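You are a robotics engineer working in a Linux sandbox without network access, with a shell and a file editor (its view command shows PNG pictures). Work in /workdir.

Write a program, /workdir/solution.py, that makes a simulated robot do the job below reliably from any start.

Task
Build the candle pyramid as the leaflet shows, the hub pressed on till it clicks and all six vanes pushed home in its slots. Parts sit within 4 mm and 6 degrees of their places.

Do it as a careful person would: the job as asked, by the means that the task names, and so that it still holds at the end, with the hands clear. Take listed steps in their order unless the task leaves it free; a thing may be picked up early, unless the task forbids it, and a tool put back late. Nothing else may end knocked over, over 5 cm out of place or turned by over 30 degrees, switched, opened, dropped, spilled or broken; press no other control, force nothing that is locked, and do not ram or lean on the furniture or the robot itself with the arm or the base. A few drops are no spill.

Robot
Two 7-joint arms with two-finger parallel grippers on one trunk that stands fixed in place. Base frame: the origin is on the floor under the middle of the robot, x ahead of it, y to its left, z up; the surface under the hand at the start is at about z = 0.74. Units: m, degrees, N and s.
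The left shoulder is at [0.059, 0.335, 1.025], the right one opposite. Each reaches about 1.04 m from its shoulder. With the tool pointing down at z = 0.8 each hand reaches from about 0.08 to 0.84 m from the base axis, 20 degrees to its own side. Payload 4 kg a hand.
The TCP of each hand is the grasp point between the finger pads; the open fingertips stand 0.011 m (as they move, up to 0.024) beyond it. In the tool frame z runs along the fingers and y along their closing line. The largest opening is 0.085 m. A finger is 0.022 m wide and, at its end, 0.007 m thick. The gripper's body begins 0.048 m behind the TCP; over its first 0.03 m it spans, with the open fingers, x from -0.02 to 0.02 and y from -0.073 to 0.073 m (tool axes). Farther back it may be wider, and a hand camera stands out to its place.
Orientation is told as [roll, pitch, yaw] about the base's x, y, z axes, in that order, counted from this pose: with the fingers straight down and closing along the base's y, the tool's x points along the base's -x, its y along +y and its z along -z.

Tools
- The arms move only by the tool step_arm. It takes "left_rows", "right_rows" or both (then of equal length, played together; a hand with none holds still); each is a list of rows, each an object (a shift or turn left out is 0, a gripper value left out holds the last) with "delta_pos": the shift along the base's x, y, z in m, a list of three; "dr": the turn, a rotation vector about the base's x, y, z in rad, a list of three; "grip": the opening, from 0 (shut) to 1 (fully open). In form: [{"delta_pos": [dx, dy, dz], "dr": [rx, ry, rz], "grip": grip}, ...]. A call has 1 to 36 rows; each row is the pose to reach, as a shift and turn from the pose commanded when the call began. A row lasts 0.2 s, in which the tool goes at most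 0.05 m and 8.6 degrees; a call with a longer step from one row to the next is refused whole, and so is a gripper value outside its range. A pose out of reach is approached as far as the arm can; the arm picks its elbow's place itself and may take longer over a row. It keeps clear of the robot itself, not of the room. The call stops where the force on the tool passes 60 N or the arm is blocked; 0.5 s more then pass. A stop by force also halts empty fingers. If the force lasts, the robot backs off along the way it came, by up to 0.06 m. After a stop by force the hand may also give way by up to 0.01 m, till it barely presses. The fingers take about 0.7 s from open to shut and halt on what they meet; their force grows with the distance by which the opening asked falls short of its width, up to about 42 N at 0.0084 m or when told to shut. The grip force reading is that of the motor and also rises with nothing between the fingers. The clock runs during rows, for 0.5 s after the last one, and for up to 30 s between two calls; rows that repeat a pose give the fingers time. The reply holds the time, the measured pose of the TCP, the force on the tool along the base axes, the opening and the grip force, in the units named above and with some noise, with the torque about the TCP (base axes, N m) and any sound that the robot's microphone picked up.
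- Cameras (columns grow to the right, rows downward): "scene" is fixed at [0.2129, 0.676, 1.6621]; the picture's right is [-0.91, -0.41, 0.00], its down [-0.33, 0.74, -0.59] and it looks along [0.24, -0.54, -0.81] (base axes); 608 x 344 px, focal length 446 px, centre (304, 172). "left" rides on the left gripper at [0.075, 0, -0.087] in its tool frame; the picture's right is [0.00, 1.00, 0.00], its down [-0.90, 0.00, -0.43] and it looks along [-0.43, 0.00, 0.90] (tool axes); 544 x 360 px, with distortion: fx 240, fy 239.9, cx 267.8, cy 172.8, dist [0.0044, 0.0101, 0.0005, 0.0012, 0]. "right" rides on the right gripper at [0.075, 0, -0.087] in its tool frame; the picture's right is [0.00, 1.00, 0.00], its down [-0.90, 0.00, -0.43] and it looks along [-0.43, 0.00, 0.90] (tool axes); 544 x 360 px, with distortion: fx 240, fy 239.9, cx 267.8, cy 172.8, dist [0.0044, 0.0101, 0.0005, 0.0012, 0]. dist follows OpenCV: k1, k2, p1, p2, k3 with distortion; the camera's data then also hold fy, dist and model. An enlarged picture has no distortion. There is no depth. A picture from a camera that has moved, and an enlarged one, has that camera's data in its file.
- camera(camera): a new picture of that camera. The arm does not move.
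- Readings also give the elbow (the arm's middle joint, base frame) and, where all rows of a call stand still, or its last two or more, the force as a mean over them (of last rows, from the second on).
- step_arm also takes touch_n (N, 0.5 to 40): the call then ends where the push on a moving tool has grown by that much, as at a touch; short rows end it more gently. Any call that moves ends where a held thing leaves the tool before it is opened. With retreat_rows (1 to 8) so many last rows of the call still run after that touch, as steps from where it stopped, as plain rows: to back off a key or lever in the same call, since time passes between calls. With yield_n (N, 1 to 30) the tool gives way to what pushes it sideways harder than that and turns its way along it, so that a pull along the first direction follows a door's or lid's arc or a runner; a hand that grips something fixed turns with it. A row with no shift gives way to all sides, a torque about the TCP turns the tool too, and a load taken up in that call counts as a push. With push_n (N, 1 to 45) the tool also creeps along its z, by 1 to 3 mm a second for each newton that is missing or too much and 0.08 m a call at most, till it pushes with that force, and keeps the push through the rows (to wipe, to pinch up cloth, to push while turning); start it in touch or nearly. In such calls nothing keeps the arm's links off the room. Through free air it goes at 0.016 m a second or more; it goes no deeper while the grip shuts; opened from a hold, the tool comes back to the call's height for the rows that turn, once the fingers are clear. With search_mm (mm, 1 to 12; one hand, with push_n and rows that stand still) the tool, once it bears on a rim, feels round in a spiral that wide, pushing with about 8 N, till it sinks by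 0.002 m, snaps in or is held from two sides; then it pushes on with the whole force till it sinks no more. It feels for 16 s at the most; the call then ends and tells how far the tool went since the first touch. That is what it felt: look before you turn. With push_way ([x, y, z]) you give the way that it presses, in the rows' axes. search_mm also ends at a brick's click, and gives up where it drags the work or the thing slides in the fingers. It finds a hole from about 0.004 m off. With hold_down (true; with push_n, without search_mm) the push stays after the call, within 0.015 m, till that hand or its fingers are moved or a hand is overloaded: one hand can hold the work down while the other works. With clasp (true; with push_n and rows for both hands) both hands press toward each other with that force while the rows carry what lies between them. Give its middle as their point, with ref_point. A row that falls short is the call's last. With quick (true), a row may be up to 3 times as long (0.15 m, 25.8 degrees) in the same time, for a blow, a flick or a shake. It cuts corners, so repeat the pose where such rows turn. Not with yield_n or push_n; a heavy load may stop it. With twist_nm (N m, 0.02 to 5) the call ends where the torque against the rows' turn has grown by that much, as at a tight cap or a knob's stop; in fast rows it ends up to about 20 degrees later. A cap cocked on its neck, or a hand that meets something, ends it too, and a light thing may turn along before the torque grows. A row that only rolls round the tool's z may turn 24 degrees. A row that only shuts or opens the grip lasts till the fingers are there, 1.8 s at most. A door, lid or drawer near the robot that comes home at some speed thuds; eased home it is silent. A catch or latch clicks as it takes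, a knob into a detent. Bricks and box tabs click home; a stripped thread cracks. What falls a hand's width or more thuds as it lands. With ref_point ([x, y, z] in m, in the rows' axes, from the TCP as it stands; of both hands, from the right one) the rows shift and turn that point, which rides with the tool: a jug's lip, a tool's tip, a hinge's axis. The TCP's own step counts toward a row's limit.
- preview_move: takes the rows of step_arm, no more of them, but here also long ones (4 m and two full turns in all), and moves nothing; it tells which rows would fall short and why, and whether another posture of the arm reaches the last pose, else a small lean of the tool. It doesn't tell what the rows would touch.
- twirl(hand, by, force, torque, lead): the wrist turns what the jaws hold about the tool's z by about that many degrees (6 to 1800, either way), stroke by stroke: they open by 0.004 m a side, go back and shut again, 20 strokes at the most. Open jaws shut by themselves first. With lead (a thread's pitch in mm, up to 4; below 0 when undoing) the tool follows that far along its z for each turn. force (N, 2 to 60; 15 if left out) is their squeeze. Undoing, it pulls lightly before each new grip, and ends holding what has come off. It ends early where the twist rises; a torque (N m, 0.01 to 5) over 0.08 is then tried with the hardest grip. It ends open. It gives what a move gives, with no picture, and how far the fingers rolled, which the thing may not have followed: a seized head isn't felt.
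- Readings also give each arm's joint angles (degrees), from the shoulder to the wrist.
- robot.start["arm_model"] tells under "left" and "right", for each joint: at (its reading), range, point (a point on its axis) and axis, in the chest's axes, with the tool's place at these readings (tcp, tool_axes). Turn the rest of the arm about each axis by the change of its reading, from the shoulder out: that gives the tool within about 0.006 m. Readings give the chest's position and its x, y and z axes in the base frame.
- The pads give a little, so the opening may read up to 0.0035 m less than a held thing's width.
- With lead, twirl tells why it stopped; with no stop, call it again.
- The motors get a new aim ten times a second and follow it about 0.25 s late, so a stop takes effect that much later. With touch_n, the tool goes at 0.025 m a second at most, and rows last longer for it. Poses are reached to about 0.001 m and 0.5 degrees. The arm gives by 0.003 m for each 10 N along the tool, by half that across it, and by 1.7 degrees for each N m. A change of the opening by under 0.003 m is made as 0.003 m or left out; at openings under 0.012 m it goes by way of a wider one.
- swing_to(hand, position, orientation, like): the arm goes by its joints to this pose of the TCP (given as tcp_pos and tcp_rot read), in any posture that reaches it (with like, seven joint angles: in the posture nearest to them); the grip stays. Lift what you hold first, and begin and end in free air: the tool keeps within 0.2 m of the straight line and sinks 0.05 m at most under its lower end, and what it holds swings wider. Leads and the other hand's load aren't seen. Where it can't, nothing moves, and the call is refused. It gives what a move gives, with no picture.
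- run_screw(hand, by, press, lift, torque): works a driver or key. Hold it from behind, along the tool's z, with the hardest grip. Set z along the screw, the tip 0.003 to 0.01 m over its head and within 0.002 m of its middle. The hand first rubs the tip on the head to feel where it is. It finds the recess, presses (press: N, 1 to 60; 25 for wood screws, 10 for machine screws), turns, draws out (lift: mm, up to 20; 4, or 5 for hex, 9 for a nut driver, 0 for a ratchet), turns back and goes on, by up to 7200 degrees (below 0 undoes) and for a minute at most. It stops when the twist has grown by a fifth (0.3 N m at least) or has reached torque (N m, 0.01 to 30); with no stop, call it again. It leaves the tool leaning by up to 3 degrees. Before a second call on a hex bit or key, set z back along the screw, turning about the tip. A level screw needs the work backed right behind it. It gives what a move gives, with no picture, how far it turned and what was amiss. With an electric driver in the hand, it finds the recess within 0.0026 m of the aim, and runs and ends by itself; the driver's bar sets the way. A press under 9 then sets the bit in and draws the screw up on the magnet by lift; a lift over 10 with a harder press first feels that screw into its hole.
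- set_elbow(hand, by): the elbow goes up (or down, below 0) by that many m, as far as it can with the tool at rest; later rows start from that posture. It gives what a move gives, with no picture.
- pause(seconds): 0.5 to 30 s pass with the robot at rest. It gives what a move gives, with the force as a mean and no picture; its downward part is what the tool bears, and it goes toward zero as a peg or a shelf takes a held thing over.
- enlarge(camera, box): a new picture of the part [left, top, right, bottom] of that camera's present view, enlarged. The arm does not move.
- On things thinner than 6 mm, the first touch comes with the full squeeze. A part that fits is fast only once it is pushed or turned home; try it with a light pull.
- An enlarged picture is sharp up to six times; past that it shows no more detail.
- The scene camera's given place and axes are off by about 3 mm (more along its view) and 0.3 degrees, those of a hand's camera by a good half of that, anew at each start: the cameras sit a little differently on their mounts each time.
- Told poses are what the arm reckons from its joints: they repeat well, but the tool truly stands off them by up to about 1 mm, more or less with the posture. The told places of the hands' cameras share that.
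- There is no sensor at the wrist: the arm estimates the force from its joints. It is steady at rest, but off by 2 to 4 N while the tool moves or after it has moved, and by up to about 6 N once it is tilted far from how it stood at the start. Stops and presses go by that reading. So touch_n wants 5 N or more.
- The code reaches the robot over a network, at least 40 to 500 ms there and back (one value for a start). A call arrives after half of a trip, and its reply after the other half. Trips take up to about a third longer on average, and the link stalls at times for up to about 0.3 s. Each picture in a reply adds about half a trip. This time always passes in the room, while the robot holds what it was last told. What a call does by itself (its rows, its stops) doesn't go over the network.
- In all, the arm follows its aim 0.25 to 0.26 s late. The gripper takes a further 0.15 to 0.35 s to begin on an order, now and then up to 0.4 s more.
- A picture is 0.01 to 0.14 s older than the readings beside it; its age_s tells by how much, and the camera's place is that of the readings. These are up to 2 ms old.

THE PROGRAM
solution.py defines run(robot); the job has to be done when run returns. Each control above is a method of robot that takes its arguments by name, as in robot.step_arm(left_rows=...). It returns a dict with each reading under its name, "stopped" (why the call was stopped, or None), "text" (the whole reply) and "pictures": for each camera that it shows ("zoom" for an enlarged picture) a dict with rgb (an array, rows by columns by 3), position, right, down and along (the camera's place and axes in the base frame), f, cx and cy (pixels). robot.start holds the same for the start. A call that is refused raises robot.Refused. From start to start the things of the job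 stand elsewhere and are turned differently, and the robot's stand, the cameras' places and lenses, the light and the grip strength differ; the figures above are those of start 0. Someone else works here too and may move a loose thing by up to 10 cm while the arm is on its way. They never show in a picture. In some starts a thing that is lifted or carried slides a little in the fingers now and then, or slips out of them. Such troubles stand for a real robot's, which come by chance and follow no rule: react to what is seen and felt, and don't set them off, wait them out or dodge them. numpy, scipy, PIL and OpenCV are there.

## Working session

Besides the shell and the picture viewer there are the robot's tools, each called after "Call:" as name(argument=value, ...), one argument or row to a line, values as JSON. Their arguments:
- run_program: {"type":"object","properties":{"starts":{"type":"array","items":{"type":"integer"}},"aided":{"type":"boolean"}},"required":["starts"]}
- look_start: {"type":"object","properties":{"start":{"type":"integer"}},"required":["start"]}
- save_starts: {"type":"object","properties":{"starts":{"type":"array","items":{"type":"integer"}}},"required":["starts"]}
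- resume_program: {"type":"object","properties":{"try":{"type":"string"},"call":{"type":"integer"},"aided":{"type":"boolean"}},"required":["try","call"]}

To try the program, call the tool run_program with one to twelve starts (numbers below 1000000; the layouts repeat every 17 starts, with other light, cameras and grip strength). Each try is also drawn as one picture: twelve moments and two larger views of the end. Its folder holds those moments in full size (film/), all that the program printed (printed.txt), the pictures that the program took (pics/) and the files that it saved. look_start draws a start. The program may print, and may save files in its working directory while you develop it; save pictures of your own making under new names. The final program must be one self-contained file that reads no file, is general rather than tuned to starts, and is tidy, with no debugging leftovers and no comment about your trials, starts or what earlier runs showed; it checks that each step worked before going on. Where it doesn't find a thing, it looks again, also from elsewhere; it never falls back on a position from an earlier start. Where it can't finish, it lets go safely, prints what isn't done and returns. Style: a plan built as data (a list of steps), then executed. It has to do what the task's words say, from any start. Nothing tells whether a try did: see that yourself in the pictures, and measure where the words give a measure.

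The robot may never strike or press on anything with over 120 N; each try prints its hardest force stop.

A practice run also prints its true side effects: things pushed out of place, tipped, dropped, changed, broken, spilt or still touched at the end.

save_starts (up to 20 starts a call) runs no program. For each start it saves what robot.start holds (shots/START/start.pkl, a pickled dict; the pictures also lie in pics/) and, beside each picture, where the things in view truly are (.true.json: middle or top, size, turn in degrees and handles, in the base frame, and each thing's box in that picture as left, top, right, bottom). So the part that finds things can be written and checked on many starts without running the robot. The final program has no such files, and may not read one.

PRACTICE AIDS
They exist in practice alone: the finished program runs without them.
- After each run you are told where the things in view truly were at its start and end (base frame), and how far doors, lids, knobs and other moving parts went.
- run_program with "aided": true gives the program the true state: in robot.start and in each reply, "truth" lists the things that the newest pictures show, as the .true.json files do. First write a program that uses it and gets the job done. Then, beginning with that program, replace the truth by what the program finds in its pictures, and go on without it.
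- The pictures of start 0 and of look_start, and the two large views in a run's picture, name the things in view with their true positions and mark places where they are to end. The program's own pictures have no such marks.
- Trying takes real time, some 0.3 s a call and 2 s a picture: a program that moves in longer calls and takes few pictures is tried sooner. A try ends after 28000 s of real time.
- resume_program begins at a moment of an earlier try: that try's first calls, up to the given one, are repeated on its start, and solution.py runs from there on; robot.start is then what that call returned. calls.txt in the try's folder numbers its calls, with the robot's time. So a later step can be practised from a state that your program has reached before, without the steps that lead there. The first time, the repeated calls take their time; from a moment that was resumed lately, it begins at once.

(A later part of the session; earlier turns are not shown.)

```bash
cd /workdir && cat src/s6_cell.py
```

```text
# ---------------------------------------------------------------- moving and looking

# Places of the left camera for a look over the whole table (x, y, z, yaw, lean); the right one mirrors them.
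SURVEY = [(0.48, 0.52, 1.22, 90, 25), (0.48, 0.2, 1.22, 90, 25), (0.54, 0.25, 1.2, 30, 5), (0.33, 0.22, 1.22, 0, 5)]
# Yaw and lean of the looks at the base from which the cameras' errors on their mounts are found.
CALIBRATION = [(0, 0), (90, 35), (120, 0), (240, 0)]
FURNITURE = ("leaflet", "post tray", "vane tray", "base")
SEEN, WELL_SEEN = 0.3, 0.5


def leaning(yaw, lean):
    """The tool's orientation at that yaw, with the fingers leant toward the camera's side."""
    return turn("z", yaw) @ FINGERS_DOWN @ turn("y", lean)


def backed(pose, distance):
    """The tool drawn back along its fingers."""
    return pose @ shift(0, 0, -distance)


def overhead(arm, x, y, z, yaw, lean):
    """The tool's pose for a place of the left camera, or for its mirror image."""
    pose = leaning(arm.sign * yaw, lean)
    return moved(pose, [x, arm.sign * y, z] - (pose @ arm.mount)[:3, 3])


class Cell:
    """The two arms, and the things on the table as far as they have been seen."""

    def __init__(self, robot):
        self.robot = robot
        self.arms = [Arm(robot.start, side) for side in ("left", "right")]
        self.things, self.decoys, self.room, self.heard = [], [], None, ""
        self.rng, self.overviews, self.failures, self.surveyed = np.random.default_rng(1), 0, 0, False

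    def call(self, name, **arguments):
        try:
            reply = getattr(self.robot, name)(**arguments)
        except self.robot.Refused as refusal:
            raise Trouble(f"{name} was refused: {refusal}") from None
        for arm in self.arms:
            if arm.side + "_tcp_pos" in reply:
                arm.read(reply)
        self.heard += str(reply.get("heard", ""))
        return reply

    def other(self, arm):
        return self.arms[arm is self.arms[0]]

    def first(self, kind):
        for thing in self.things:
            if thing.kind == kind:
                return thing
        raise Trouble(f"the {kind} is missing")

    def without(self, *things):
        return [thing for thing in self.things if thing not in things]

    def relocate(self, thing, pose):
        """Moves a thing in the model, with all that it carries."""
        change, thing.pose = pose @ inverse(thing.pose), pose
        for arm in self.arms:
            if arm.held is thing:
                arm.grip = inverse(arm.pose) @ pose
        for rider in self.things:
            if rider.host is thing:
                self.relocate(rider, change @ rider.pose)

    # ---- moving

    def step(self, moves, **options):
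        """One call of rows, given as poses for each arm that moves."""
        rows = {arm.side + "_rows": [dict(zip(("delta_pos", "dr"), np.array(between(arm.pose, pose)).tolist()))
                                     for pose in poses] for arm, poses in moves.items()}
        return self.call("step_arm", **rows, **options)

    def play(self, arm, route):
        """Follows a route through free air."""
        for first in range(0, len(route.rows), 21):
            chunk = route.rows[first:first + 21]
            stop = self.step({arm: chunk})["stopped"]
            by, rotation = between(arm.pose, chunk[-1])
            if stop or length(by) > 0.008 or length(rotation) > 0.06:
                raise Trouble(f"the {arm.side} hand did not get through: {stop}")

    def slide(self, arm, goal, stride=0.015, **options):
        """Goes straight to a pose nearby, and tells whether something stopped the hand."""
        return bool(self.step({arm: [*path(arm.pose, goal, stride=stride)[1::2], goal]}, **options)["stopped"])

    def steer(self, arm, goal, **options):
        """Goes to a pose nearby more closely than one move does, and tells whether nothing stopped the hand."""
        return not any(length((arm.pose - goal)[:3, 3]) > 0.00035 and self.slide(arm, goal, **options) for _ in range(4))

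    def route(self, arm, *goals):
        """The route to the first of the goals to which there is one."""
        outline, things, other = arm.outline(), self.without(arm.held), self.other(arm).body()
        return next(filter(None, (find_route(arm, arm.pose, arm.joints, goal, outline, things, other) for goal in goals)), None)

    def travel(self, arm, goal):
        route = self.route(arm, goal)
        if not route:
            raise Trouble(f"the {arm.side} hand finds no free way")
        self.play(arm, route)

    def set_fingers(self, arm, opening):
        self.call("step_arm", **{arm.side + "_rows": [{"grip": float(min(opening / WIDEST, 1))}]})

    def park(self, arm):
        """Takes the hand out of the way, and the arm back to a posture that leaves all joints room."""
        stuck = False
        for _ in range(10):
            to_go = (arm.park - arm.pose)[:3, 3]
            if length(to_go) < 0.01:
                break
            route, stuck = not stuck and self.route(arm, arm.park, moved(arm.pose, to_go)), False
            if route:
                try:
                    self.play(arm, route)
                except Trouble:
                    stuck = True
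            elif self.can_swing(arm):
                break
            else:
                self.edge_out(arm)
        else:
            raise Trouble(f"the {arm.side} hand finds no way out")
        if length(to_go) >= 0.01:
            self.swing_home(arm)
        elif np.abs(np.degrees(arm.joints) - PARK_JOINTS).max() > 25:
            with contextlib.suppress(Trouble):
                self.swing_home(arm)

    def can_swing(self, arm):
        """Whether the arm stays well clear of the things if its joints go straight to their places of rest."""
        postures = np.linspace(arm.joints, np.radians(PARK_JOINTS), 25)
        bodies = np.array([arm.body_at(arm.posture(joints)[0], joints) for joints in postures])
        return arm.pose[2, 3] > 1.05 and gaps(bodies, self.without(arm.held)).min() > 0.03

    def edge_out(self, arm):
        """A short move, up and homeward if that can be, for a hand that has no route."""
        room, best = clearance(arm.outline(), self.without(arm.held), self.other(arm).body()), (-np.inf, None)
        for _ in range(80):
            size = self.rng.choice([0.3, 1])
            goal = moved(arm.pose, self.rng.normal(0.04 * UP, 0.04) * size, self.rng.normal(0, 0.15, 3) * size)
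            poses = np.array([arm.pose, *path(arm.pose, goal, stride=0.015)])
            gap, followed = room(poses), arm.follow(arm.joints, poses[1:])
            worth = (goal[2, 3] - length((goal - arm.park)[:3, 3]) / 2 + 3 * gap[-1] + 50 * min(gap.min() - min(gap[0], 0.012), 0)
                     + 0.15 * bool(followed and gaps(followed[1], self.things).min() > 0))
            best = max(best, (worth, goal), key=lambda option: option[0])
        self.slide(arm, best[1], touch_n=12)

    def swing_home(self, arm):
        angles = Rotation.from_matrix((arm.park @ FINGERS_DOWN)[:3, :3]).as_euler("xyz", degrees=True)
        self.call("swing_to", hand=arm.side, position=arm.park[:3, 3].tolist(), orientation=angles.tolist(),
                  like=PARK_JOINTS.tolist())

    # ---- looking

    def look(self, arm, points=None):
        """A picture of the hand's camera, enlarged round the points."""
        size = np.array(arm.lens["rgb"].shape[1::-1])
        low, high = np.zeros(2), size
        if points is not None:
            local = carry(inverse(arm.pose @ arm.mount), points)
            pixels = np.clip([arm.lens["cx"], arm.lens["cy"]] + arm.lens["f"] * local[:, :2] / local[:, 2:].clip(0.02), 0, size)
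            span = size * np.clip(np.max((np.ptp(pixels, axis=0) + 24) / size), 1 / 6, 1)
            low = np.clip((pixels.min(axis=0) + pixels.max(axis=0) - span) / 2, 0, size - span)
            high = low + span
        reply = self.call("enlarge", camera=arm.side, box=[int(round(edge)) for edge in (*low, *high)])
        hands = [Thing("hand", hand.pose, hand_shape(hand.opening)) for hand in self.arms]
        return View(reply["pictures"]["zoom"], arm.side, arm.camera_error, hands)

    def look_from(self, arm, poses, points=None):
        """A list with one view, from the first of the poses to which there is a route, or from as near as the hand gets."""
        route = self.route(arm, *poses)
        if not route:
            return []
        with contextlib.suppress(Trouble):
            self.play(arm, route)
        return [self.look(arm, points)]

    def aimed(self, arm, target, distance, yaw, lean):
        """The tool's pose from which the camera sees the target clear of the fingers."""
        camera = leaning(yaw, lean) @ arm.mount
        return moved(leaning(yaw, lean), target - distance * unit(camera[:3, 2] - 0.3 * camera[:3, 1]) - camera[:3, 3])

    def peer(self, arm, thing, margin, earlier):
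        """The earlier views of a thing and a close one from another side, if the camera can get there."""
        middle, partner = thing.middle(), self.other(arm)
        distances = np.array([0.17, 0.24, 0.32]) + thing.shape.reach
        poses = np.array([self.aimed(arm, middle, *setting)
                          for setting in itertools.product(distances, range(0, 360, 30), (-25, -5, 45, 70))])
        eyes = (poses @ arm.mount)[:, :3, 3]
        costs = arm.strain(poses) + 5 * np.linalg.norm(eyes - middle, axis=1)
        costs += [length(between(arm.pose, pose)[1]) / 3 for pose in poses] + self.rng.uniform(0, min(self.failures, 2), len(poses))
        costs += 100 * (clearance(arm.outline(), self.things, partner.body())(poses) < 0.022)
        for view in earlier:
            costs += 8 * (unit(eyes - middle) @ unit(view.camera[:3, 3] - middle) - 0.75).clip(0) / 0.25
        spots = carry(thing.pose, thing.shape.surface(thing.shape.reach / 3)[0])
        screens = self.without(thing) + [Thing("hand", partner.pose, hand_shape(partner.opening))]
        order = sorted(np.argsort(costs)[:40], key=lambda k: costs[k] + 4 * hidden(spots, eyes[k], screens).mean())
        around = np.concatenate([thing.corners() + offset for offset in np.r_[np.eye(3), -np.eye(3)] * margin])
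        return [*earlier, *self.look_from(arm, poses[order[:12]], around)]

    def look_round(self, thing, margin, earlier=()):
        """The earlier views of a thing and two more, by the nearest hand that is free."""
        arm = min((arm for arm in self.arms if not arm.held), key=lambda arm: length(arm.points[1] - thing.middle()))
        self.park(self.other(arm))
        views = self.peer(arm, thing, margin, self.peer(arm, thing, margin, earlier))
        if not views:
            raise Trouble(f"no camera gets near the {thing.kind}")
        return views

    def overview(self):
        """Wide views of the whole table by each hand that is free, from other places each time."""
        views, scatter = [], min(self.overviews, 2) / 2 * np.array([0.07, 0.08, 0.02, 25, 8])
        self.overviews += 1
        for arm in self.arms:
            self.park(arm)
        for arm in self.arms:
            if not arm.held:
                self.set_fingers(arm, WIDEST)
                for place in SURVEY:
                    places = [place + scatter * share * self.rng.uniform(-1, 1, 5) for share in (1, 1, 0.5, 0)]
                    views += self.look_from(arm, [overhead(arm, *place) for place in places])
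                self.park(arm)
        return views

    def measure(self, thing, views, loose, reach=0.005, or_else=(), firm=None):
        """Fits a thing anew, from other poses as well if it fits poorly, and tells whether it was there.

        A fit within the firm freedom, if one is given, is preferred unless it is clearly worse.
        """
        others = self.without(thing)
        best = fit(thing.shape, thing.pose, views, loose, others, reach)
        for pose in or_else if best.quality < WELL_SEEN else ():
            match = fit(thing.shape, pose, views, loose, others, reach)
            best = match if match.quality > best.quality + 0.05 else best
        if firm is not None:
            match = fit(thing.shape, thing.pose, views, firm, others, 0.004)
            best = match if match.quality > max(best.quality * 0.8, SEEN) else best
        if best.quality >= SEEN:
            self.relocate(thing, best.pose)
        return best.quality >= SEEN

    def locate(self, thing, views):
        """Finds a thing in wide views, and takes what it carries along in the model."""
        riders = [rider for rider in self.things if rider.host is thing or (rider.built and thing.kind == "base")]
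        load = [(rider.shape, inverse(thing.pose) @ rider.pose) for rider in riders if not rider.built]
        known = self.without(thing, *riders)
        guesses = search(thing.kind, views, self.room, known + self.decoys, load, 0.3 if thing.kind in FURNITURE else 0.15)
        if not guesses:
            self.decoys = []
            raise Trouble(f"no {thing.kind} is to be seen")
        if thing.kind in FURNITURE:
            fits = [fit(thing.shape, pose, views, freedom([4, 4, 0.5], [0.1, 0.1, 2], pose), known, 0.012)
                    for pose in (thing.pose, *guesses[:6])]
            best = max(fits, key=lambda match: match.quality + 0.03 * (match is fits[0]))
            if best.quality < 0.2 and not self.surveyed and self.failures < 3:
                raise Trouble(f"the {thing.kind} is not where it seemed to be")
            guesses = [best.pose]
        if thing.kind == "base":
            guesses = sorted((guesses[0] @ turn("z", yaw) for yaw in range(0, 360, 90)),
                             key=lambda pose: angle(pose[:3, 0], thing.pose[:3, 0]))
        self.relocate(thing, guesses[0])
        thing.sure = thing.kind in FURNITURE

    def spot(self, kind, views):
        """Adds a thing of a kind that the views show and that is not known yet, with what is kept on it."""
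        thing = Thing(kind, np.eye(4))
        self.things += [Thing(name, pose, host=thing) for name, pose in KEPT.get(kind, ())]
        self.locate(thing, views)
        self.things.append(thing)

    def inspect(self, thing):
        """Finds out from close by how a loose thing lies. One that is not there is struck from the model."""
        views, others = [], self.without(thing)
        for _ in range(2):
            views = self.look_round(thing, 0.025, views)
            guesses = search(thing.kind, views, self.room, others)
            match = identify(thing.kind, guesses[:1] + [thing.pose] + guesses[1:], views, others)
            if not guesses or match.quality >= WELL_SEEN:
                break
            thing.pose = match.pose
        if match.quality < (SEEN if guesses else WELL_SEEN):
            self.things.remove(thing)
            self.decoys = self.decoys[-2:] + [thing]
            raise Trouble(f"the {thing.kind} is not where it seemed to be")
        if length(match.pose[:3, 3] - thing.pose[:3, 3]) > 0.01:
            thing.host = None
        thing.pose, thing.sure = match.pose, True

    def calibrate(self, views):
        """Finds each camera's error on its mount from looks at the base, and corrects the views for it."""
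        base, looks = self.first("base"), {}
        for arm in self.arms:
            looks[arm.side] = []
            for yaw, lean in CALIBRATION:
                poses = [self.aimed(arm, base.middle(), distance, arm.sign * (yaw + off), lean)
                         for distance, off in ((0.38, 0), (0.33, 0), (0.33, 25), (0.33, -25))]
                looks[arm.side] += self.look_from(arm, poses, base.corners())
            self.park(arm)
        base.pose, errors = mounting_errors(base.pose, looks)
        for arm in self.arms:
            arm.camera_error = errors[arm.side]
        for view in views:
            view.camera = view.told @ errors[view.side]

    def survey(self):
        """Finds all that is on the table."""
        for arm in self.arms:
            self.slide(arm, moved(arm.pose, UP * max(1.08 - arm.pose[2, 3], 0)), stride=0.04)
            self.swing_home(arm)
        views, self.things = self.overview(), []
        self.room = Room(views)
        for kind in (*FURNITURE, "hub", "turntable", "tree", "skep"):
            self.spot(kind, views)
        self.calibrate(views)
        for thing in self.things:
            if thing.kind in KEPT:
                self.measure(thing, views, freedom([2, 2, 0.5], [0.1, 0.1, 1], thing.pose))
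        self.room.overhang, self.surveyed = 0.06, True
```

```bash
cd /workdir && cat src/s7_plan.py
```

```text
# ---------------------------------------------------------------- grasps and seats

APPROACH, LIFT = 0.07, 0.035
ROOM_TO_GRASP, ROOM_TO_LET_GO = 0.018, 0.01

Grasp = collections.namedtuple("Grasp", "pose width cost room sink", defaults=[0.0, ROOM_TO_GRASP, 0.0])
Step = collections.namedtuple("Step", "kind host seats depth pushes hover", defaults=[(), 0.034])


def along_axis(height, width, depth, leans, cost=0.0):
    """Grasps across a round part at a height of its axis, which lies that deep beyond the TCP.

    Those cost more in which the hand's camera sees the part end on.
    """
    return [Grasp(backed(shift(0, 0, height * MM) @ leaning(0, lean), depth * MM), width * MM,
                  cost + abs(lean) / 45 + 1.5 * (15 < lean < 65)) for lean in leans]


def by_faces(x, y, slope, cost=0.0):
    """A grasp of a vane by its faces, from its wide end's side and with the camera toward the tang."""
    pose = shift(x * MM, y * MM, 0) @ turn("z", slope - 90) @ turn("x", -90) @ FINGERS_DOWN
    return Grasp(backed(pose, 5 * MM), 3 * MM, cost)


def on_tips(yaw, lean, opening):
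    """The tool's pose in which the lowest corner of its fingertips is at the origin."""
    return leaning(yaw, lean) @ shift(np.sign(lean) * 11 * MM, 0, -fingertip(opening))


def by_edges(pose):
    """Grasps of a vane that lies about flat, with a level closing line. The fingertips sink on till they bear.

    Where it is propped up, they reach farther round it.
    """
    roll = np.degrees(np.arctan2(pose[2, 1], pose[2, 2]))
    level, slant = turn("x", -roll), np.radians(wrapped(roll, 180))
    return [Grasp(level @ shift(x * MM, 0, -(width / 2 * abs(np.sin(slant)) + deeper) * MM) @ on_tips(yaw, lean, width * MM),
                  width * MM, cost + abs(lean) / 6 + (not deeper), sink=0.004)
            for x, width, cost in ((10, 10, 0), (42, 31, 0.5), (94, 47, 3)) if abs(slant) < 1
            for yaw in (0, 180) for lean in (0, -12, 12, -25, 25) for deeper in (0, 4)]


SLANTS = (-75, -60, -45, -30, -20, 20, 30, 45, 60, 75)
GRASPS = {
    "turntable": along_axis(165, 6, 10, (0, -20, 20)) + along_axis(120, 6, 14, (-60, -45, 45, 60), 1),
    "tree": along_axis(49, 32, 10, SLANTS) + along_axis(49, 32, 18, SLANTS, 1.5),
    "skep": along_axis(18, 29, 14, SLANTS) + along_axis(17, 29, 18, SLANTS, 0.5) + along_axis(22, 28, 18, SLANTS, 1.5),
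    "post": along_axis(144, 17, 5, (0,)) + along_axis(110, 14, 21, (-60, 60, 75, 90), 1),
    "candle": along_axis(48, 14, 10, (0, -12, -24, 12)) + along_axis(50, 14, 22, (-75, -60, 60, 75), 1),
    "cross": [Grasp(backed(shift(0, 0, 5.5 * MM) @ leaning(45, 0), depth * MM), 44 * MM, cost)
              for depth, cost in ((13, 0), (18, 1))],
    "hub": along_axis(34.5, 18, 14, (0,)) + along_axis(38, 18, 16, (-60, -45, 45, 60), 1),
    "vane": [by_faces(84, 14, 50), by_faces(86, 13, 38, 0.5), by_faces(82, 14, 62, 0.5), by_faces(86, 15, 74, 2),
             by_faces(90, 16, 84, 3)],
}

# Poses of the shut fingers with their side at a vane's end, the surest first.
PUSHERS = [by_faces(VANE_LENGTH, 0, slope).pose @ shift(-10.5 * MM, 0, -13 * MM) for slope in (81, 77, 72, 66, 60, 50)]

# Holds on the knob of the hub once it is on. Leaning, a hand reaches farther.
KNOB = 18 * MM
HOLDS = [hold for lean in (0, -12, 12, -24) for hold in along_axis(34.5 + abs(lean) / 5, KNOB / MM, 14, (lean,), abs(lean) / 30)]

# Grasps that only serve to lift a part that lies awkwardly, for the other hand or for a better place.
LIFTS = {
    "turntable": along_axis(90, 6, 18, (-90, -70, 70, 90)),
    "tree": along_axis(49, 32, 16, (0, -95, 95, -120, 120)) + along_axis(20, 14, 21, (-105, -85, 85, 105)),
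    "skep": along_axis(22, 28, 17, (0, -95, 95, -120, 120)),
    "post": along_axis(70, 14, 21, (-90, 90)),
    "candle": along_axis(16, 14, 22, (-90, 90)),
    "hub": along_axis(11, 62, 8, (-135, -110, -90, 90, 110, 135, 160, 180)),
    "cross": [],
}


def lifts(kind, pose):
    return by_edges(pose) if kind == "vane" else LIFTS[kind]


ROUND = [turn("z", yaw) for yaw in range(0, 360, 15)]


def both_ends(poses, height):
    return poses + [pose @ shift(0, 0, height * MM) @ turn("x", 180) for pose in poses]


# The turns that leave the grasped place of a part as it was.
SYMMETRIES = {"post": both_ends(ROUND, POST_LENGTH), "cross": both_ends(ROUND[::6], CROSS_TOP),
              "vane": both_ends(ROUND[:1], 0)}


def round_seats(radius, count, first, height):
    return [shift(x * MM, y * MM, height * MM) for x, y in ring(radius, count, first)]


POST_FOOT = POST_SOCKET_TOP - TENON
FIGURE_SEATS = round_seats(FIGURE_CIRCLE, 2, 0, FIGURE_SOCKET_TOP - PEG)

# The leaflet's steps: the part, what takes it, its seats there, how deep it goes in, the pushes that send it home,
# and how far in front of the seat it is sighted.
PLAN = [
    Step("turntable", "base", round_seats(0, 1, 0, BEARING_TOP - DISC_LOW), DISC_LOW * MM, (10,)),
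    Step("tree", "turntable", FIGURE_SEATS, PEG * MM),
    Step("skep", "turntable", FIGURE_SEATS, PEG * MM),
    *4 * [Step("post", "base", round_seats(POST_CIRCLE, 4, 0, POST_FOOT), TENON * MM, (15, 24))],
    Step("cross", "base", round_seats(0, 1, 0, POST_FOOT + POST_LENGTH - TENON), 48 * MM, (15, 24)),
    *4 * [Step("candle", "base", round_seats(CUP_CIRCLE, 4, 45, 18), 16 * MM, (10, 18))],
    Step("hub", "turntable", round_seats(0, 1, 0, SHAFT_TOP - 18), 18 * MM, (20, 28, 36, 45, 45)),
    *6 * [Step("vane", "hub", [slot_frame(k) @ shift(-SLOT_DEPTH * MM) for k in range(6)], SLOT_DEPTH * MM,
               (33, 41, 41, 44, 41, 45, 45, 45), hover=0.02)],
]


def cheapest_clear(arm, tools, costs, openings, ways_out, things):
    """Yields the indices and costs of tool poses at which the hand is clear, as well as on its ways out."""
    costs = costs + arm.strain(tools)
    order = [k for k in np.argsort(costs) if costs[k] < 12]
    for first in range(0, len(order), 60):
        batch = order[first:first + 60]
        spheres = np.concatenate([placed(np.array([tools[k], *ways_out(k)]), hand_spheres(openings[k])) for k in batch])
        gap = gaps(spheres, things).reshape(len(batch), -1).min(axis=1)
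        found = sorted(zip(costs[batch] + 2 * (1 - gap / 0.008).clip(0), batch, gap))
        yield from ((k, cost) for cost, k, room in found if room > 0.0005)


class Planner(Cell):
    """Chooses grasps, seats and routes."""

    def seat_pose(self, step, seat):
        return self.first(step.host).pose @ seat if step.host else seat

    def room_at(self, spots, part):
        """How far a part is from all that rises above each of the spots."""
        others = np.concatenate([carry(thing.pose, thing.shape.surface(0.02)[0]) for thing in self.without(part)])
        return cdist(spots[:, :2], others[others[:, 2] > spots[0, 2], :2]).min(axis=1) - part.shape.reach

    def spare_places(self, holder):
        """Yields spot by spot the poses in which a held part may be laid down, away from all else and easy to grasp anew."""
        spots = np.c_[self.room.corner + self.rng.uniform(0.08, TABLE_SIZE - 0.08, (500, 2)), np.full(500, TABLE)]
        part, room = holder.held, self.room_at(spots, holder.held)
        step, turns = next(step for step in PLAN if step.kind == part.kind), SYMMETRIES.get(part.kind, ROUND)
        rolls = [turn("x", roll) for roll in range(0, 360, 15)] if part.kind == "vane" else turns
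        others = [grasp._replace(cost=8) for grasp in lifts(part.kind, np.eye(4))]
        laying = [(holder, roll @ inverse(holder.grip), 0) for roll in rolls]
        taking = [(arm, own @ grasp.pose, grasp.cost) for arm in self.arms for grasp in self.usable(arm, step, part) + others for own in turns]

        def effort(poses, holds):
            return np.min([np.full(len(poses), 30)] + [arm.strain(poses @ hold) + cost for arm, hold, cost in holds
                                                       if (poses[0] @ hold)[2, 2] < -0.6], axis=0)

        places = []
        for tilt in RESTS[part.kind]:
            rest = standing(turn("y", tilt) @ shift(*-part.shape.middle), part.shape, TABLE)
            poses = np.array([upright(x, y, 0, self.rng.uniform(0, 360)) @ rest for x, y, _ in spots])
            costs = effort(poses, laying) + effort(poses, taking) - 25 * room.clip(None, 0.16) + 200 * (0.04 - room).clip(0)
            for _ in range(10):
                best = costs.argmin()
                places.append((costs[best], poses[best]))
                costs = costs + 100 * (cdist(spots, spots[[best]])[:, 0] < 0.07)
        for _, pose in sorted(places, key=lambda place: place[0]):
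            yield [standing(pose @ roll, part.shape, TABLE) for roll in rolls]

    def free_seats(self, step):
        host = self.first(step.host)
        taken = [thing.pose[:3, 3] for thing in self.things if thing.built and thing.host is host and thing.kind != "turntable"]
        return [seat for seat in step.seats if all(length((host.pose @ seat)[:3, 3] - place) > 0.008 for place in taken)]

    def rotor(self):
        """The hub and the vanes in it."""
        return [self.first("hub")] + [thing for thing in self.things if thing.built and thing.kind == "vane"]

    def on_knob(self, arm, yaws):
        """The cost and the pose of a hand's easiest hold on the hub at one of the yaws."""
        holds = np.array([upright(*self.first("hub").pose[:3, 3], yaw) @ hold.pose for yaw in yaws for hold in HOLDS])
        costs = np.tile([hold.cost for hold in HOLDS], len(yaws)) + arm.strain(backed(holds, APPROACH))
        return costs.min(), holds[costs.argmin()]

    def counter_hold(self, arm, step, seat):
        """The cost and the pose of the other hand's hold on the hub, with a finger behind the knob as this one pushes."""
        return self.on_knob(self.other(arm), [heading(self.way_out(step, seat)) + 90])

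    def partner(self, arm, step, seat):
        """The other arm's body as it will be when this one comes to a seat, if it can get there."""
        other = self.other(arm)
        if step.host != "hub":
            return other.parked
        hold = self.counter_hold(arm, step, seat)[1]
        near = backed(hold, APPROACH)
        route = find_route(other, other.park, np.radians(PARK_JOINTS), near, hand_spheres(2 * KNOB), self.without(arm.held), arm.parked)
        followed = route and self.can_follow(other, route.joints, [near, hold])
        return other.body_at(hold, followed[0]) if followed else None

    def way_out(self, step, seat):
        """The direction in which a part comes out of its seat."""
        return (self.first("hub").pose @ seat)[:3, 0] if step.host == "hub" else UP

    def placements(self, arm, step, grasp, seats, things):
        """Yields the seats, with their costs, at which the hand is clear while it holds a part so."""
        tools, costs = self.seat_pose(step, np.array(seats)) @ grasp.pose, np.zeros(len(seats))
        if step.host == "hub":
            costs = 0.5 * np.array([self.counter_hold(arm, step, seat)[0] for seat in seats])

        def ways_out(k):
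            return [moved(tools[k], self.way_out(step, seats[k]) * (step.depth + step.hover) * share) for share in (0.5, 1)] + [
                backed(tools[k], APPROACH * share) for share in (0.3, 0.6, 1)]

        openings = np.full(len(tools), grasp.width + ROOM_TO_LET_GO)
        for k, cost in cheapest_clear(arm, tools, costs, openings, ways_out, things):
            yield seats[k], cost

    def choices(self, step, part):
        """All ways in which a part may sit, and what is then in the way.

        The hub can be turned to suit a vane. The base is filled from the far side.
        """
        if step.kind == "vane":
            return [yaw @ step.seats[0] @ own for yaw in ROUND for own in SYMMETRIES["vane"]], self.without(part, *self.rotor()[1:])
        turns = {"turntable": ROUND[::6], "hub": ROUND[::4]}.get(step.kind) or SYMMETRIES.get(step.kind, ROUND)
        seats = sorted(self.free_seats(step), key=lambda seat: -self.seat_pose(step, seat)[0, 3])
        return [seat @ own for seat in (seats[:1] if step.host == "base" else seats) for own in turns], self.without(part)

    def way_to_seat(self, arm, step, grasp, seats, things, start, joints, ahead=True):
        """The seat for a part held so, the route to the pose in front of it, and their cost.

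        Planning ahead, the other arm is taken to be where it will be by then, and the hub's other slots to be filled.
        """
        outline = np.r_[hand_spheres(grasp.width), load_spheres(SHAPES[step.kind], inverse(grasp.pose))]
        if ahead and step.host == "hub":
            start, joints = arm.park, np.radians(PARK_JOINTS)
        for seat, cost in itertools.islice(self.placements(arm, step, grasp, seats, things), 6):
            tool = self.seat_pose(step, seat) @ grasp.pose
            hover = moved(tool, self.way_out(step, seat) * (step.depth + step.hover))
            other = self.partner(arm, step, seat) if ahead else self.other(arm).body()
            beside = [Thing("vane", self.seat_pose(step, yaw @ seat)) for yaw in ROUND[4::4] if ahead and step.host == "hub"]
            route = other is not None and find_route(arm, start, joints, hover, outline, things + beside, other)
            if (route and between_bodies(placed(tool[None], hand_spheres(grasp.width)), other)[0] > 0
                    and self.can_follow(arm, route.joints, [hover, tool, backed(tool, APPROACH)])):
                return seat, route, cost + route.cost
        return None

    def can_follow(self, arm, joints, corners):
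        """The joint angles after straight moves from corner to corner, if the arm can make them."""
        followed = arm.follow(joints, np.concatenate([path(a, b) for a, b in zip(corners, corners[1:])]))
        return followed if followed and gaps(followed[1], self.without(*(hand.held for hand in self.arms))).min() > 0 else None

    def usable(self, arm, step, part):
        """The grasps of a part, each with the cost of building it in so."""
        grasps = []
        for grasp in GRASPS[step.kind]:
            _, cost = next(self.placements(arm, step, grasp, *self.choices(step, part)), (None, 20))
            grasps.append(grasp._replace(cost=grasp.cost + cost))
        return grasps

    def picks(self, arm, parts, grasps, tries=12, turns=None):
        """Yields the cost, the part, the grasp and the arm's pose and joint angles for ways to lift one of the parts."""
        grasps = grasps + [grasp._replace(cost=grasp.cost + 2, room=ROOM_TO_GRASP / 2) for grasp in grasps]
        options = [(part, grasp._replace(pose=own @ grasp.pose))
                   for grasp in grasps for part in parts for own in turns or SYMMETRIES.get(part.kind, ROUND)]
        tools = np.array([part.pose @ grasp.pose for part, grasp in options])
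        costs, openings = np.array([(grasp.cost, grasp.width + grasp.room) for _, grasp in options]).T
        costs += self.rng.uniform(0, min(self.failures, 2), len(costs))

        def ways_out(k):
            return [backed(tools[k], APPROACH * share) for share in (0.3, 0.6, 1)] + [moved(tools[k], UP * LIFT)]

        for k, cost in itertools.islice(cheapest_clear(arm, tools, costs, openings, ways_out, self.things), tries):
            near, lifted = backed(tools[k], APPROACH), moved(tools[k], UP * LIFT)
            route = find_route(arm, arm.pose, arm.joints, near, hand_spheres(openings[k]), self.things, self.other(arm).parked)
            after = route and self.can_follow(arm, route.joints, [near, tools[k], lifted])
            if after:
                yield cost + route.cost, *options[k], lifted, after[0]

    def direct_plans(self, arm, step, parts):
        """Yields ways to grasp one of the parts from which the same hand can build it in."""
        for cost, part, grasp, lifted, joints in self.picks(arm, parts, self.usable(arm, step, parts[0])):
            onward = self.way_to_seat(arm, step, grasp, *self.choices(step, part), lifted, joints)
            if onward:
                across = step.host == "hub" and arm.sign * lifted[1, 3] < -0.1
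                yield cost + onward[2] + 4 * across, arm, part, grasp

    def relay_plans(self, arm, step, parts):
        """Yields ways to lift one of the parts from which the other hand can take it over."""
        for cost, part, grasp, lifted, joints in self.picks(arm, parts, GRASPS[step.kind] + lifts(step.kind, parts[0].pose)):
            meeting = self.meeting(arm, step, part, grasp, lifted, joints)
            if meeting:
                yield cost + meeting[2], arm, part, grasp

    def shift_plans(self, arm, _, parts):
        """Yields ways to lift one of the parts at all."""
        for cost, part, grasp, _, _ in self.picks(arm, parts, GRASPS[parts[0].kind] + lifts(parts[0].kind, parts[0].pose), 50):
            yield cost, arm, part, grasp

    def drag_plans(self, arm, part):
        """Yields ways to draw a lying part into the open under the shut fingertips: the cost, the arm, its pose, its shift, the part's.

        Sideways a round part rolls, half as far as the hand goes and no farther than the fingertips are wide.
        """
        heart, points = carry(part.pose, heart_of(part.shape)), carry(part.pose, part.shape.surface(0.003)[0])
        top = np.r_[heart[:2], points[cdist([heart[:2]], points[:, :2])[0] < 0.008, 2].max() + MM]
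        shifts = np.array([(x, y, 0) for distance in (0.03, 0.06, 0.09) for x, y in ring(distance, 16)])
        rolls, leans = 0 * shifts, (0, -20, 20, -40, 40)
        if part.kind not in ("vane", "cross") and abs(part.pose[2, 2]) < 0.5:
            along, leans = unit(part.pose[:3, 2] * [1, 1, 0]), (0, -12, 12)
            rolls = np.outer(np.tile([-0.008, 0, 0.008], 7), np.cross(UP, along))
            shifts = np.outer(np.repeat(np.arange(-3, 4) * 0.016, 3), along) + rolls
        touches = [Grasp(inverse(part.pose) @ shift(*top) @ on_tips(yaw, lean, 0), 0, abs(lean) / 20, 0)
                   for yaw in range(0, 360, 30) for lean in leans]
        ends = heart + shifts
        costs = (np.min([[arm.strain((shift(*end) @ leaning(yaw, 0))[None])[0] for end in ends] for yaw in (0, 90)], axis=0)
                 + 20 * ~(self.room.on_table(ends, 0.06) & shifts.any(axis=1))
                 - 40 * self.room_at(ends, part).clip(None, 0.1) + self.rng.random(len(ends)))
        for cost, _, touch, lifted, joints in self.picks(arm, [part], touches, turns=ROUND[:1]):
            outline = np.r_[hand_spheres(0), load_spheres(part.shape, inverse(touch.pose))]
            for k in np.argsort(costs)[:30]:
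                tool, by = moved(part.pose @ touch.pose, -rolls[k] / 2), shifts[k] + rolls[k]
                way = np.array([moved(tool, by * share + UP * 0.004) for share in np.linspace(0.3, 1, 12)])
                if gaps(placed(way, outline), self.without(part)).min() > 0 and self.can_follow(arm, joints, [lifted, tool, way[-1]]):
                    yield cost + costs[k], arm, tool, by, shifts[k]
                    break

    def meeting(self, giver, step, part, held, start, joints):
        """The other hand's grasp of a held part, the route to where the hands meet, and their cost."""
        taker, things, rng = self.other(giver), self.without(part), np.random.default_rng(0)
        in_the_way = placed(held.pose[None], np.r_[hand_spheres(held.width), hand_spheres(held.width + ROOM_TO_LET_GO)])[0]
        grasps = [grasp._replace(pose=own @ grasp.pose) for grasp in self.usable(taker, step, part) if grasp.cost < 12
                  for own in SYMMETRIES.get(step.kind, ROUND)[::1 if step.kind == "vane" else 3]]
        grasps = [grasp for grasp in grasps if all(
            between_bodies(placed(backed(grasp.pose, back)[None], hand_spheres(grasp.width + room)), in_the_way)[0] > 0.004
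            for back, room in ((0, 0), (0, grasp.room), (APPROACH / 2, grasp.room), (APPROACH, grasp.room)))]
        if not grasps:
            return None
        poses = spins(Rotation.random(3000, rng).as_rotvec())
        poses[:, :3, 3] = rng.uniform([0.35, -0.3, 0.92], [0.6, 0.3, 1.15], (len(poses), 3))
        above_base = np.linalg.norm(poses[:, :2, 3] - self.first("base").pose[:2, 3], axis=1) < 0.2
        costs = np.array([taker.strain(poses @ grasp.pose) + grasp.cost for grasp in grasps])
        totals = costs.min(axis=0) + giver.strain(poses @ held.pose) + above_base + 3 * poses[:, 2, 3]
        outline = np.r_[hand_spheres(held.width), load_spheres(part.shape, inverse(held.pose))]
        for k in np.argsort(totals)[:10]:
            grasp, offer = grasps[costs[:, k].argmin()], poses[k] @ held.pose
            tool = poses[k] @ grasp.pose
            route = find_route(giver, start, joints, offer, outline, things, taker.parked)
            if not route or gaps(placed(np.array([offer]), outline), things)[0] < 0.02:
                continue
            body = np.r_[placed(offer[None], outline)[0], giver.link_spheres(giver.posture(route.joints)[1][None])[0]]
            way = find_route(taker, taker.park, np.radians(PARK_JOINTS), backed(tool, APPROACH),
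                             hand_spheres(grasp.width + ROOM_TO_GRASP), things, body)
            if (way and gaps(placed(tool[None], hand_spheres(WIDEST)), things)[0] > 0.02
                    and self.can_follow(taker, way.joints, [backed(tool, APPROACH), tool])
                    and self.can_follow(giver, route.joints, [offer, backed(offer, APPROACH)])):
                return grasp, route, totals[k] + route.cost + way.cost
        return None
```

```bash
cd /workdir && sed -n 284,394p src/s8_job.py; cat dev/wrap.py
```

```text
            self.step({arm: [moved(place, UP * (arm.pose - place)[2, 3])] * 8}, push_n=force, push_way=[0, 0, -1])
            note("pushed", step.kind, force, (arm.pose[:3, 3] - tool[:3, 3]) / MM, self.heard)
            if "snap" in self.heard if step.kind == "hub" else (arm.pose - tool)[2, 3] < 0.001:
                break
        self.slide(arm, moved(place, UP * (arm.pose - place)[2, 3]))
        if step.kind == "hub" and "snap" not in self.heard:
            self.flaws.append("the hub's click")
        return feel or step.kind == "hub" or (arm.pose - tool)[2, 3] < 0.0035

    def has_entered(self, arm, seat):
        """Whether the held part is clearly seen in its seat, so that it will stand when it is let go."""
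        part, loose = arm.held, freedom([1.5] * 3, [1.5, 6, 1.5], backed(arm.pose, -0.012))
        match = fit(part.shape, part.pose, [self.look(arm, part.corners())], loose, self.without(part), 0.007)
        return match.quality > (SEEN + WELL_SEEN) / 2 and length((match.pose - seat)[:3, 3]) < 0.0035

    def build_in(self, arm, step):
        """Sets the held part into a seat from above, lets go, and checks that it sits there."""
        part, host = arm.held, self.first(step.host)
        for attempt in range(4):
            seat = self.bring(arm, step, *self.choices(step, part), lambda seat, again: self.sight(arm, host, seat, again or attempt % 2))
            if self.lower(arm, step, seat, feel=attempt > 0) and (step.pushes or self.has_entered(arm, host.pose @ seat)):
                break
            self.slide(arm, moved(arm.pose, UP * (step.depth + step.hover - (part.pose - host.pose @ seat)[2, 3])), stride=0.008)
        else:
            raise Trouble(f"the {step.kind} does not go into its seat")
        self.let_go(arm)
        views = [self.look(arm, part.corners())]
        part.pose = host.pose @ seat
        loose = freedom([0.7, 0.7, 2], [1.5, 1.5, 2], part.pose)
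        part.sure = self.measure(part, views, loose) or self.measure(part, self.look_round(part, 0.01), loose)
        note("left at", show(inverse(host.pose @ seat) @ part.pose))
        if not part.sure:
            raise Trouble(f"the {step.kind} does not sit in its seat")
        part.host, part.built = host, True


class Builder(Stacker):
    """Fits the vanes, works through the plan, and sets right what goes wrong."""

    def __init__(self, robot):
        super().__init__(robot)
        self.anchor, self.unladen, self.aside, self.flaws = None, 0.0, 0.3 * MM, []

    def gauge_hub(self, views, loose, strays=(0.006,)):
        """Measures the hub. Where it stands farther out than the shaft's play lets it, the base has slid."""
        hub, base, before = self.first("hub"), self.first("base"), self.first("hub").pose
        if not self.measure(hub, views, loose, 0.007, shifted_about(before, *strays)):
            base.sure = False
            raise Trouble("the hub is not where it was")
        pose, off = hub.pose, (hub.pose - self.first("cross").pose)[:3, 3] * [1, 1, 0]
        self.relocate(hub, before)
        self.relocate(base, moved(base.pose, unit(off) * max(length(off) - SHAFT_PLAY * MM, 0)))
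        self.turn_rotor_to(pose)

    def gauge_rotor(self, arm):
        """Measures the hub with the vanes that it has, however it has turned."""
        hub, *vanes = self.rotor()
        self.relocate(hub, upright(*hub.pose[:3, 3], heading(hub.pose[:3, 0])))
        views = [self.look(arm, carry(hub.pose, [(x, y, 0.013) for x, y in ring(0.12 if vanes else 0.04, 12)]))]
        self.gauge_hub(views, freedom([2, 2, 0.5], [0.5, 0.5, 1], hub.pose), (0.006, 0.014, 0.022))
        if vanes:
            self.turn_rotor_to(hub.pose @ turn("z", self.turn_of_blades(views)))
        else:
            loose = freedom([0.5] * 3, [0.5, 0.5, 2.5], hub.pose)
            fits = [fit(TURNS["hub"][0], hub.pose @ turn("z", yaw), views, loose, self.without(hub), 0.003) for yaw in range(-30, 30, 6)]
            self.turn_rotor_to(max(fits, key=lambda match: max(match.quality - 0.25, 0.01) * match.count).pose)

    def turn_of_blades(self, views):
        """Looks for a vane all round the hub, and returns the turn that lays those of the model on those that are seen."""
        hub, *vanes = self.rotor()
        first, yaws = heading(vanes[0].pose[:3, 0]), np.arange(-180, 180, 6)
        poses = [hub.pose @ turn("z", yaw) @ inverse(hub.pose) @ vanes[0].pose for yaw in yaws]
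        fits = [fit(vanes[0].shape, pose, views, freedom([0.7] * 3, [1, 2.2, 2.2], pose), self.without(*vanes), 0.007) for pose in poses]
        worth = np.array([(match.quality - 0.25) * match.count for match in fits])
        errors = np.array([wrapped(heading(match.pose[:3, 0]) - first - yaw) for match, yaw in zip(fits, yaws)])
        slots = (np.arange(len(yaws))[:, None] + [round((heading(vane.pose[:3, 0]) - first) / 6) for vane in vanes]) % len(yaws)
        best = np.argmax(worth[slots].sum(axis=1) - np.minimum(abs(yaws), 60) / 12)
        return yaws[best] + np.average(errors[slots[best]], weights=worth[slots[best]].clip(0.01))

    def turn_rotor_to(self, pose):
        """Moves the hub in the model, and turns the turntable along."""
        hub, turntable = self.first("hub"), self.first("turntable")
        self.relocate(turntable, turntable.pose @ turn("z", heading(pose[:3, 0]) - heading(hub.pose[:3, 0])))
        self.relocate(hub, pose)

    def take_knob(self, arm, hold):
        """Brings the open fingers round the hub's knob."""
        hub = self.first("hub")
        offset = hold[:3, 3] - hub.pose[:3, 3]
        self.set_fingers(arm, KNOB + ROOM_TO_GRASP)
        self.travel(arm, backed(hold, 0.06))
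        self.gauge_rotor(arm)
        hold = moved(hold, hub.pose[:3, 3] + offset - hold[:3, 3])
        self.slide(arm, backed(hold, 0.03))
        if self.slide(arm, hold, touch_n=8) and (arm.pose - hold)[2, 3] > 0.003:
            raise Trouble("something is in the way of the fingers at the hub")

    def turn_rotor(self, arm, degrees):
        """Turns the hub by its knob, stroke by stroke, and leaves the open fingers as they stood."""
        hub, rest, strokes = self.first("hub"), arm.pose, int(np.ceil(abs(degrees) / 65)) * (abs(degrees) > 3)
        axis = shift(*hub.pose[:3, 3])

        def arc(first, last):
            yaws = np.linspace(first, last, int(abs(last - first) / 6.5) + 2)[1:]
            return [axis @ turn("z", yaw) @ inverse(axis) @ rest for yaw in yaws]

        yaw, stroke = 0, degrees / max(strokes, 1)
        first = -stroke if arm.follow(arm.joints, arc(0, -stroke)) else 0
        for _ in range(strokes):
            self.step({arm: arc(yaw, first)})
            self.set_fingers(arm, KNOB - 0.003)


# ================= dev wrapper
import pickle, time, os, traceback
np.set_printoptions(precision=2, suppress=True, linewidth=200)
_T0 = time.process_time(); _S = dict(calls=0, t=0.0, views=0, fits=[], robot=None)
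def note(*a):
    with open('log.txt', 'a') as f: print(f"[{_S['calls']} {_S['t']:.0f}s c{time.process_time()-_T0:.0f}]", *a, file=f)
def show(T): return f"{T[:3,3]*1000} tilt {angle(T[:3,2],UP):.1f}@{heading(T[:3,2]):.0f} yaw {heading(T[:3,0]):.1f}"
def _kind(shape): return next((k for k, v in SHAPES.items() if v is shape), '?')
_call = Cell.call
def _logged_call(self, name, **a):
    _S['calls'] += 1
    r = _call(self, name, **a); _S['t'] = r.get('time', _S['t']); _S['last'] = {**_S['last'], **{k: v for k, v in r.items() if 'times;' not in k and 'stopped in' not in k}}
    if name != 'enlarge':
        sides = [s for s in ('left', 'right') if s + '_rows' in a or a.get('hand') == s]
        opts = {k: v for k, v in a.items() if not k.endswith('_rows') and k not in ('position', 'orientation', 'like', 'push_way')}
        snd = [l for l in r['text'].splitlines() if any(w in l.lower() for w in ('heard', 'felt', 'search'))]
        for s in sides:
            rows = a.get(s + '_rows', [])
            note('.', name, s, len(rows), rows[0].get('grip', '') if rows else '', opts or '', r[s + '_tcp_pos'], r[s + '_tcp_rot'], 'F', r[s + '_ft_force'], 'w', r[s + '_gripper_width'], 'q', np.round(r[s + '_joint angles']).astype(int), (r['stopped'] or '')[:90], *snd)
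    return r
Cell.call = _logged_call
_look = Cell.look
def _logged_look(self, arm, points=None):
    v = _look(self, arm, points)
    for h, a in zip(v.hands, self.arms): h.opening = a.opening
    v.n = _S['calls']; v.truth = _S['last'].get('truth'); return v
Cell.look = _logged_look
def _keep(tag, kind, start, m, views, others):
    by, ro = between(start, m.pose); c = SHAPES[kind].middle
    note(tag, kind, 'q %.2f n %d' % (m.quality, m.count), 'views', [v.n for v in views], 'moved', (carry(m.pose, c) - carry(start, c)) * 1000, np.degrees(ro), '->', show(m.pose))
    _S['fits'].append(dict(tag=tag, kind=kind, start=start, pose=m.pose, q=m.quality, call=_S['calls'], others=[(t.kind, t.pose) for t in others if t.kind in SHAPES],
        views=[dict(n=v.n, side=v.side, camera=v.camera, told=v.told, f=v.f, centre=v.centre, hands=[(h.pose, h.opening) for h in v.hands]) for v in views]))
_depth = [0]
def _wrapfit(name):
    f = globals()[name]
    def g(*a, **k):
        _depth[0] += 1
        try: m = f(*a, **k)
        finally: _depth[0] -= 1
        if not _depth[0]:
            if name == 'fit' and _S.get('many') is not None: _S['many'].append((a, m))
            elif name == 'fit': _keep(name, _kind(a[0]), a[1], m, a[2], a[4] if len(a) > 4 else ())
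            elif name == 'identify': _keep(name, a[0], a[1][0], m, a[2], a[3])
            elif name == 'fit_turned': _keep(name, a[0], a[1], m, a[2], a[4])
            else: note(name, show(m[0]), {s: np.r_[e[:3, 3] * 1000, np.degrees(between(np.eye(4), e)[1])] for s, e in m[1].items()})
        return m
    globals()[name] = g
for _n in ('fit', 'identify', 'fit_turned', 'mounting_errors'): _wrapfit(_n)
_search = search
def search(kind, *a):
    r = _search(kind, *a); note('search', kind, len(r), *([show(r[0])] if r else [])); return r
_Trouble_init = Trouble.__init__
def _trouble(self, *a): Exception.__init__(self, *a); note('TROUBLE', *a, '| in', ' < '.join(x.name for x in traceback.extract_stack()[-2::-1] if x.name not in ('g', '_logged_step', '_logged_call'))[:60])
Trouble.__init__ = _trouble
def _state(b):
    ix = lambda t: b.things.index(t) if t in b.things else None
    return dict(start=_S['start'], room=b.room.__dict__, call=_S['calls'], things=[dict(kind=t.kind, pose=t.pose, host=ix(t.host), built=t.built, sure=t.sure) for t in b.things],
                arms=[dict(held=ix(a.held), grip=a.grip, width=a.width, camera_error=a.camera_error) for a in b.arms], reading={k: v for k, v in _S['last'].items() if k not in ('pictures', 'truth')})
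def _restore(b, st):
    b.room = Room.__new__(Room); b.room.__dict__ = st.get('room') or dict(gains=st['gains'], corner=np.array([.24, -.675])); b.room.overhang = .06; b.things = [Thing(t['kind'], t['pose']) for t in st['things']]
    for t, d in zip(b.things, st['things']): t.host, t.built, t.sure = None if d['host'] is None else b.things[d['host']], d['built'], d['sure']
    for a, d in zip(b.arms, st['arms']):
        a.held, a.grip, a.width, a.camera_error = None if d['held'] is None else b.things[d['held']], d['grip'], d['width'], d['camera_error']; a.read(st['reading'])
    b.surveyed = True; b.overviews = 1
_carry_out = Builder.carry_out
def _logged_step(self, step):
    pickle.dump(_state(self), open(f"state_{_S['calls']}.pkl", 'wb')); note('===== STEP', step.kind)
    if step.kind == STOP_AT or (STOP_AT == 'next' and len(self.to_do()) < _S.setdefault('stage', len(self.to_do()))): raise SystemExit
    return _carry_out(self, step)
Builder.carry_out = _logged_step
class _Proxy:
    def __init__(s, robot, start): s._r, s.start = robot, start
    def __getattr__(s, n): return getattr(s._r, n)
_run = run
def run(robot):
    global PLAN
    _S['start'] = _S['last'] = robot.start
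    if RESUME:
        st = min((pickle.load(open(f, 'rb')) for f in RESUME.split(',')), key=lambda st: abs(st['reading']['time'] - robot.start['time'])); _S['start'] = st['start']; _S['calls'] = st['call']; _S['last'] = st['reading']
        robot = _Proxy(robot, st['start']); Cell.survey = lambda self: _restore(self, st)
    try: _run(robot)
    except SystemExit: pass
    except Exception: note(traceback.format_exc()); print(traceback.format_exc().splitlines()[-1][-150:])
    finally: pickle.dump(_S['fits'], open('fits.pkl', 'wb')); note('END')
def _wrapmany(name):
    f = getattr(Builder, name)
    def g(self, *a, **k):
        _S['many'] = []
        try: return f(self, *a, **k)
        finally:
            many, _S['many'] = _S['many'], None
            if name == 'gauge_rotor' and many: many = many[1:] or many
            if many:
                x, m = max(many, key=lambda p: p[1].quality); _keep(f'{name}[{len(many)}]', _kind(x[0]) if _kind(x[0]) != '?' else 'hub', many[0][0][1], m, x[2], x[4])
    setattr(Builder, name, g)
for _n in ('find_in_hand', 'gauge_rotor'): _wrapmany(_n)
_grasp = Builder.grasp
def _logged_grasp(self, arm, part, grasp):
    note('GRASP', arm.side, part.kind, show(part.pose), 'lean %.0f' % angle((part.pose @ grasp.pose)[:3, 2], -UP), 'vs axis %.0f' % angle(grasp.pose[:3, 2], -UP), 'cost %.1f room %.0f' % (grasp.cost, grasp.room * 1000)); return _grasp(self, arm, part, grasp)
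Builder.grasp = _logged_grasp
_recover = Builder.recover
def _logged_recover(self, let_down):
    pickle.dump(_state(self), open(f"state_{_S['calls']}.pkl", 'wb')); note('RECOVER', let_down); return _recover(self, let_down)
Builder.recover = _logged_recover
```

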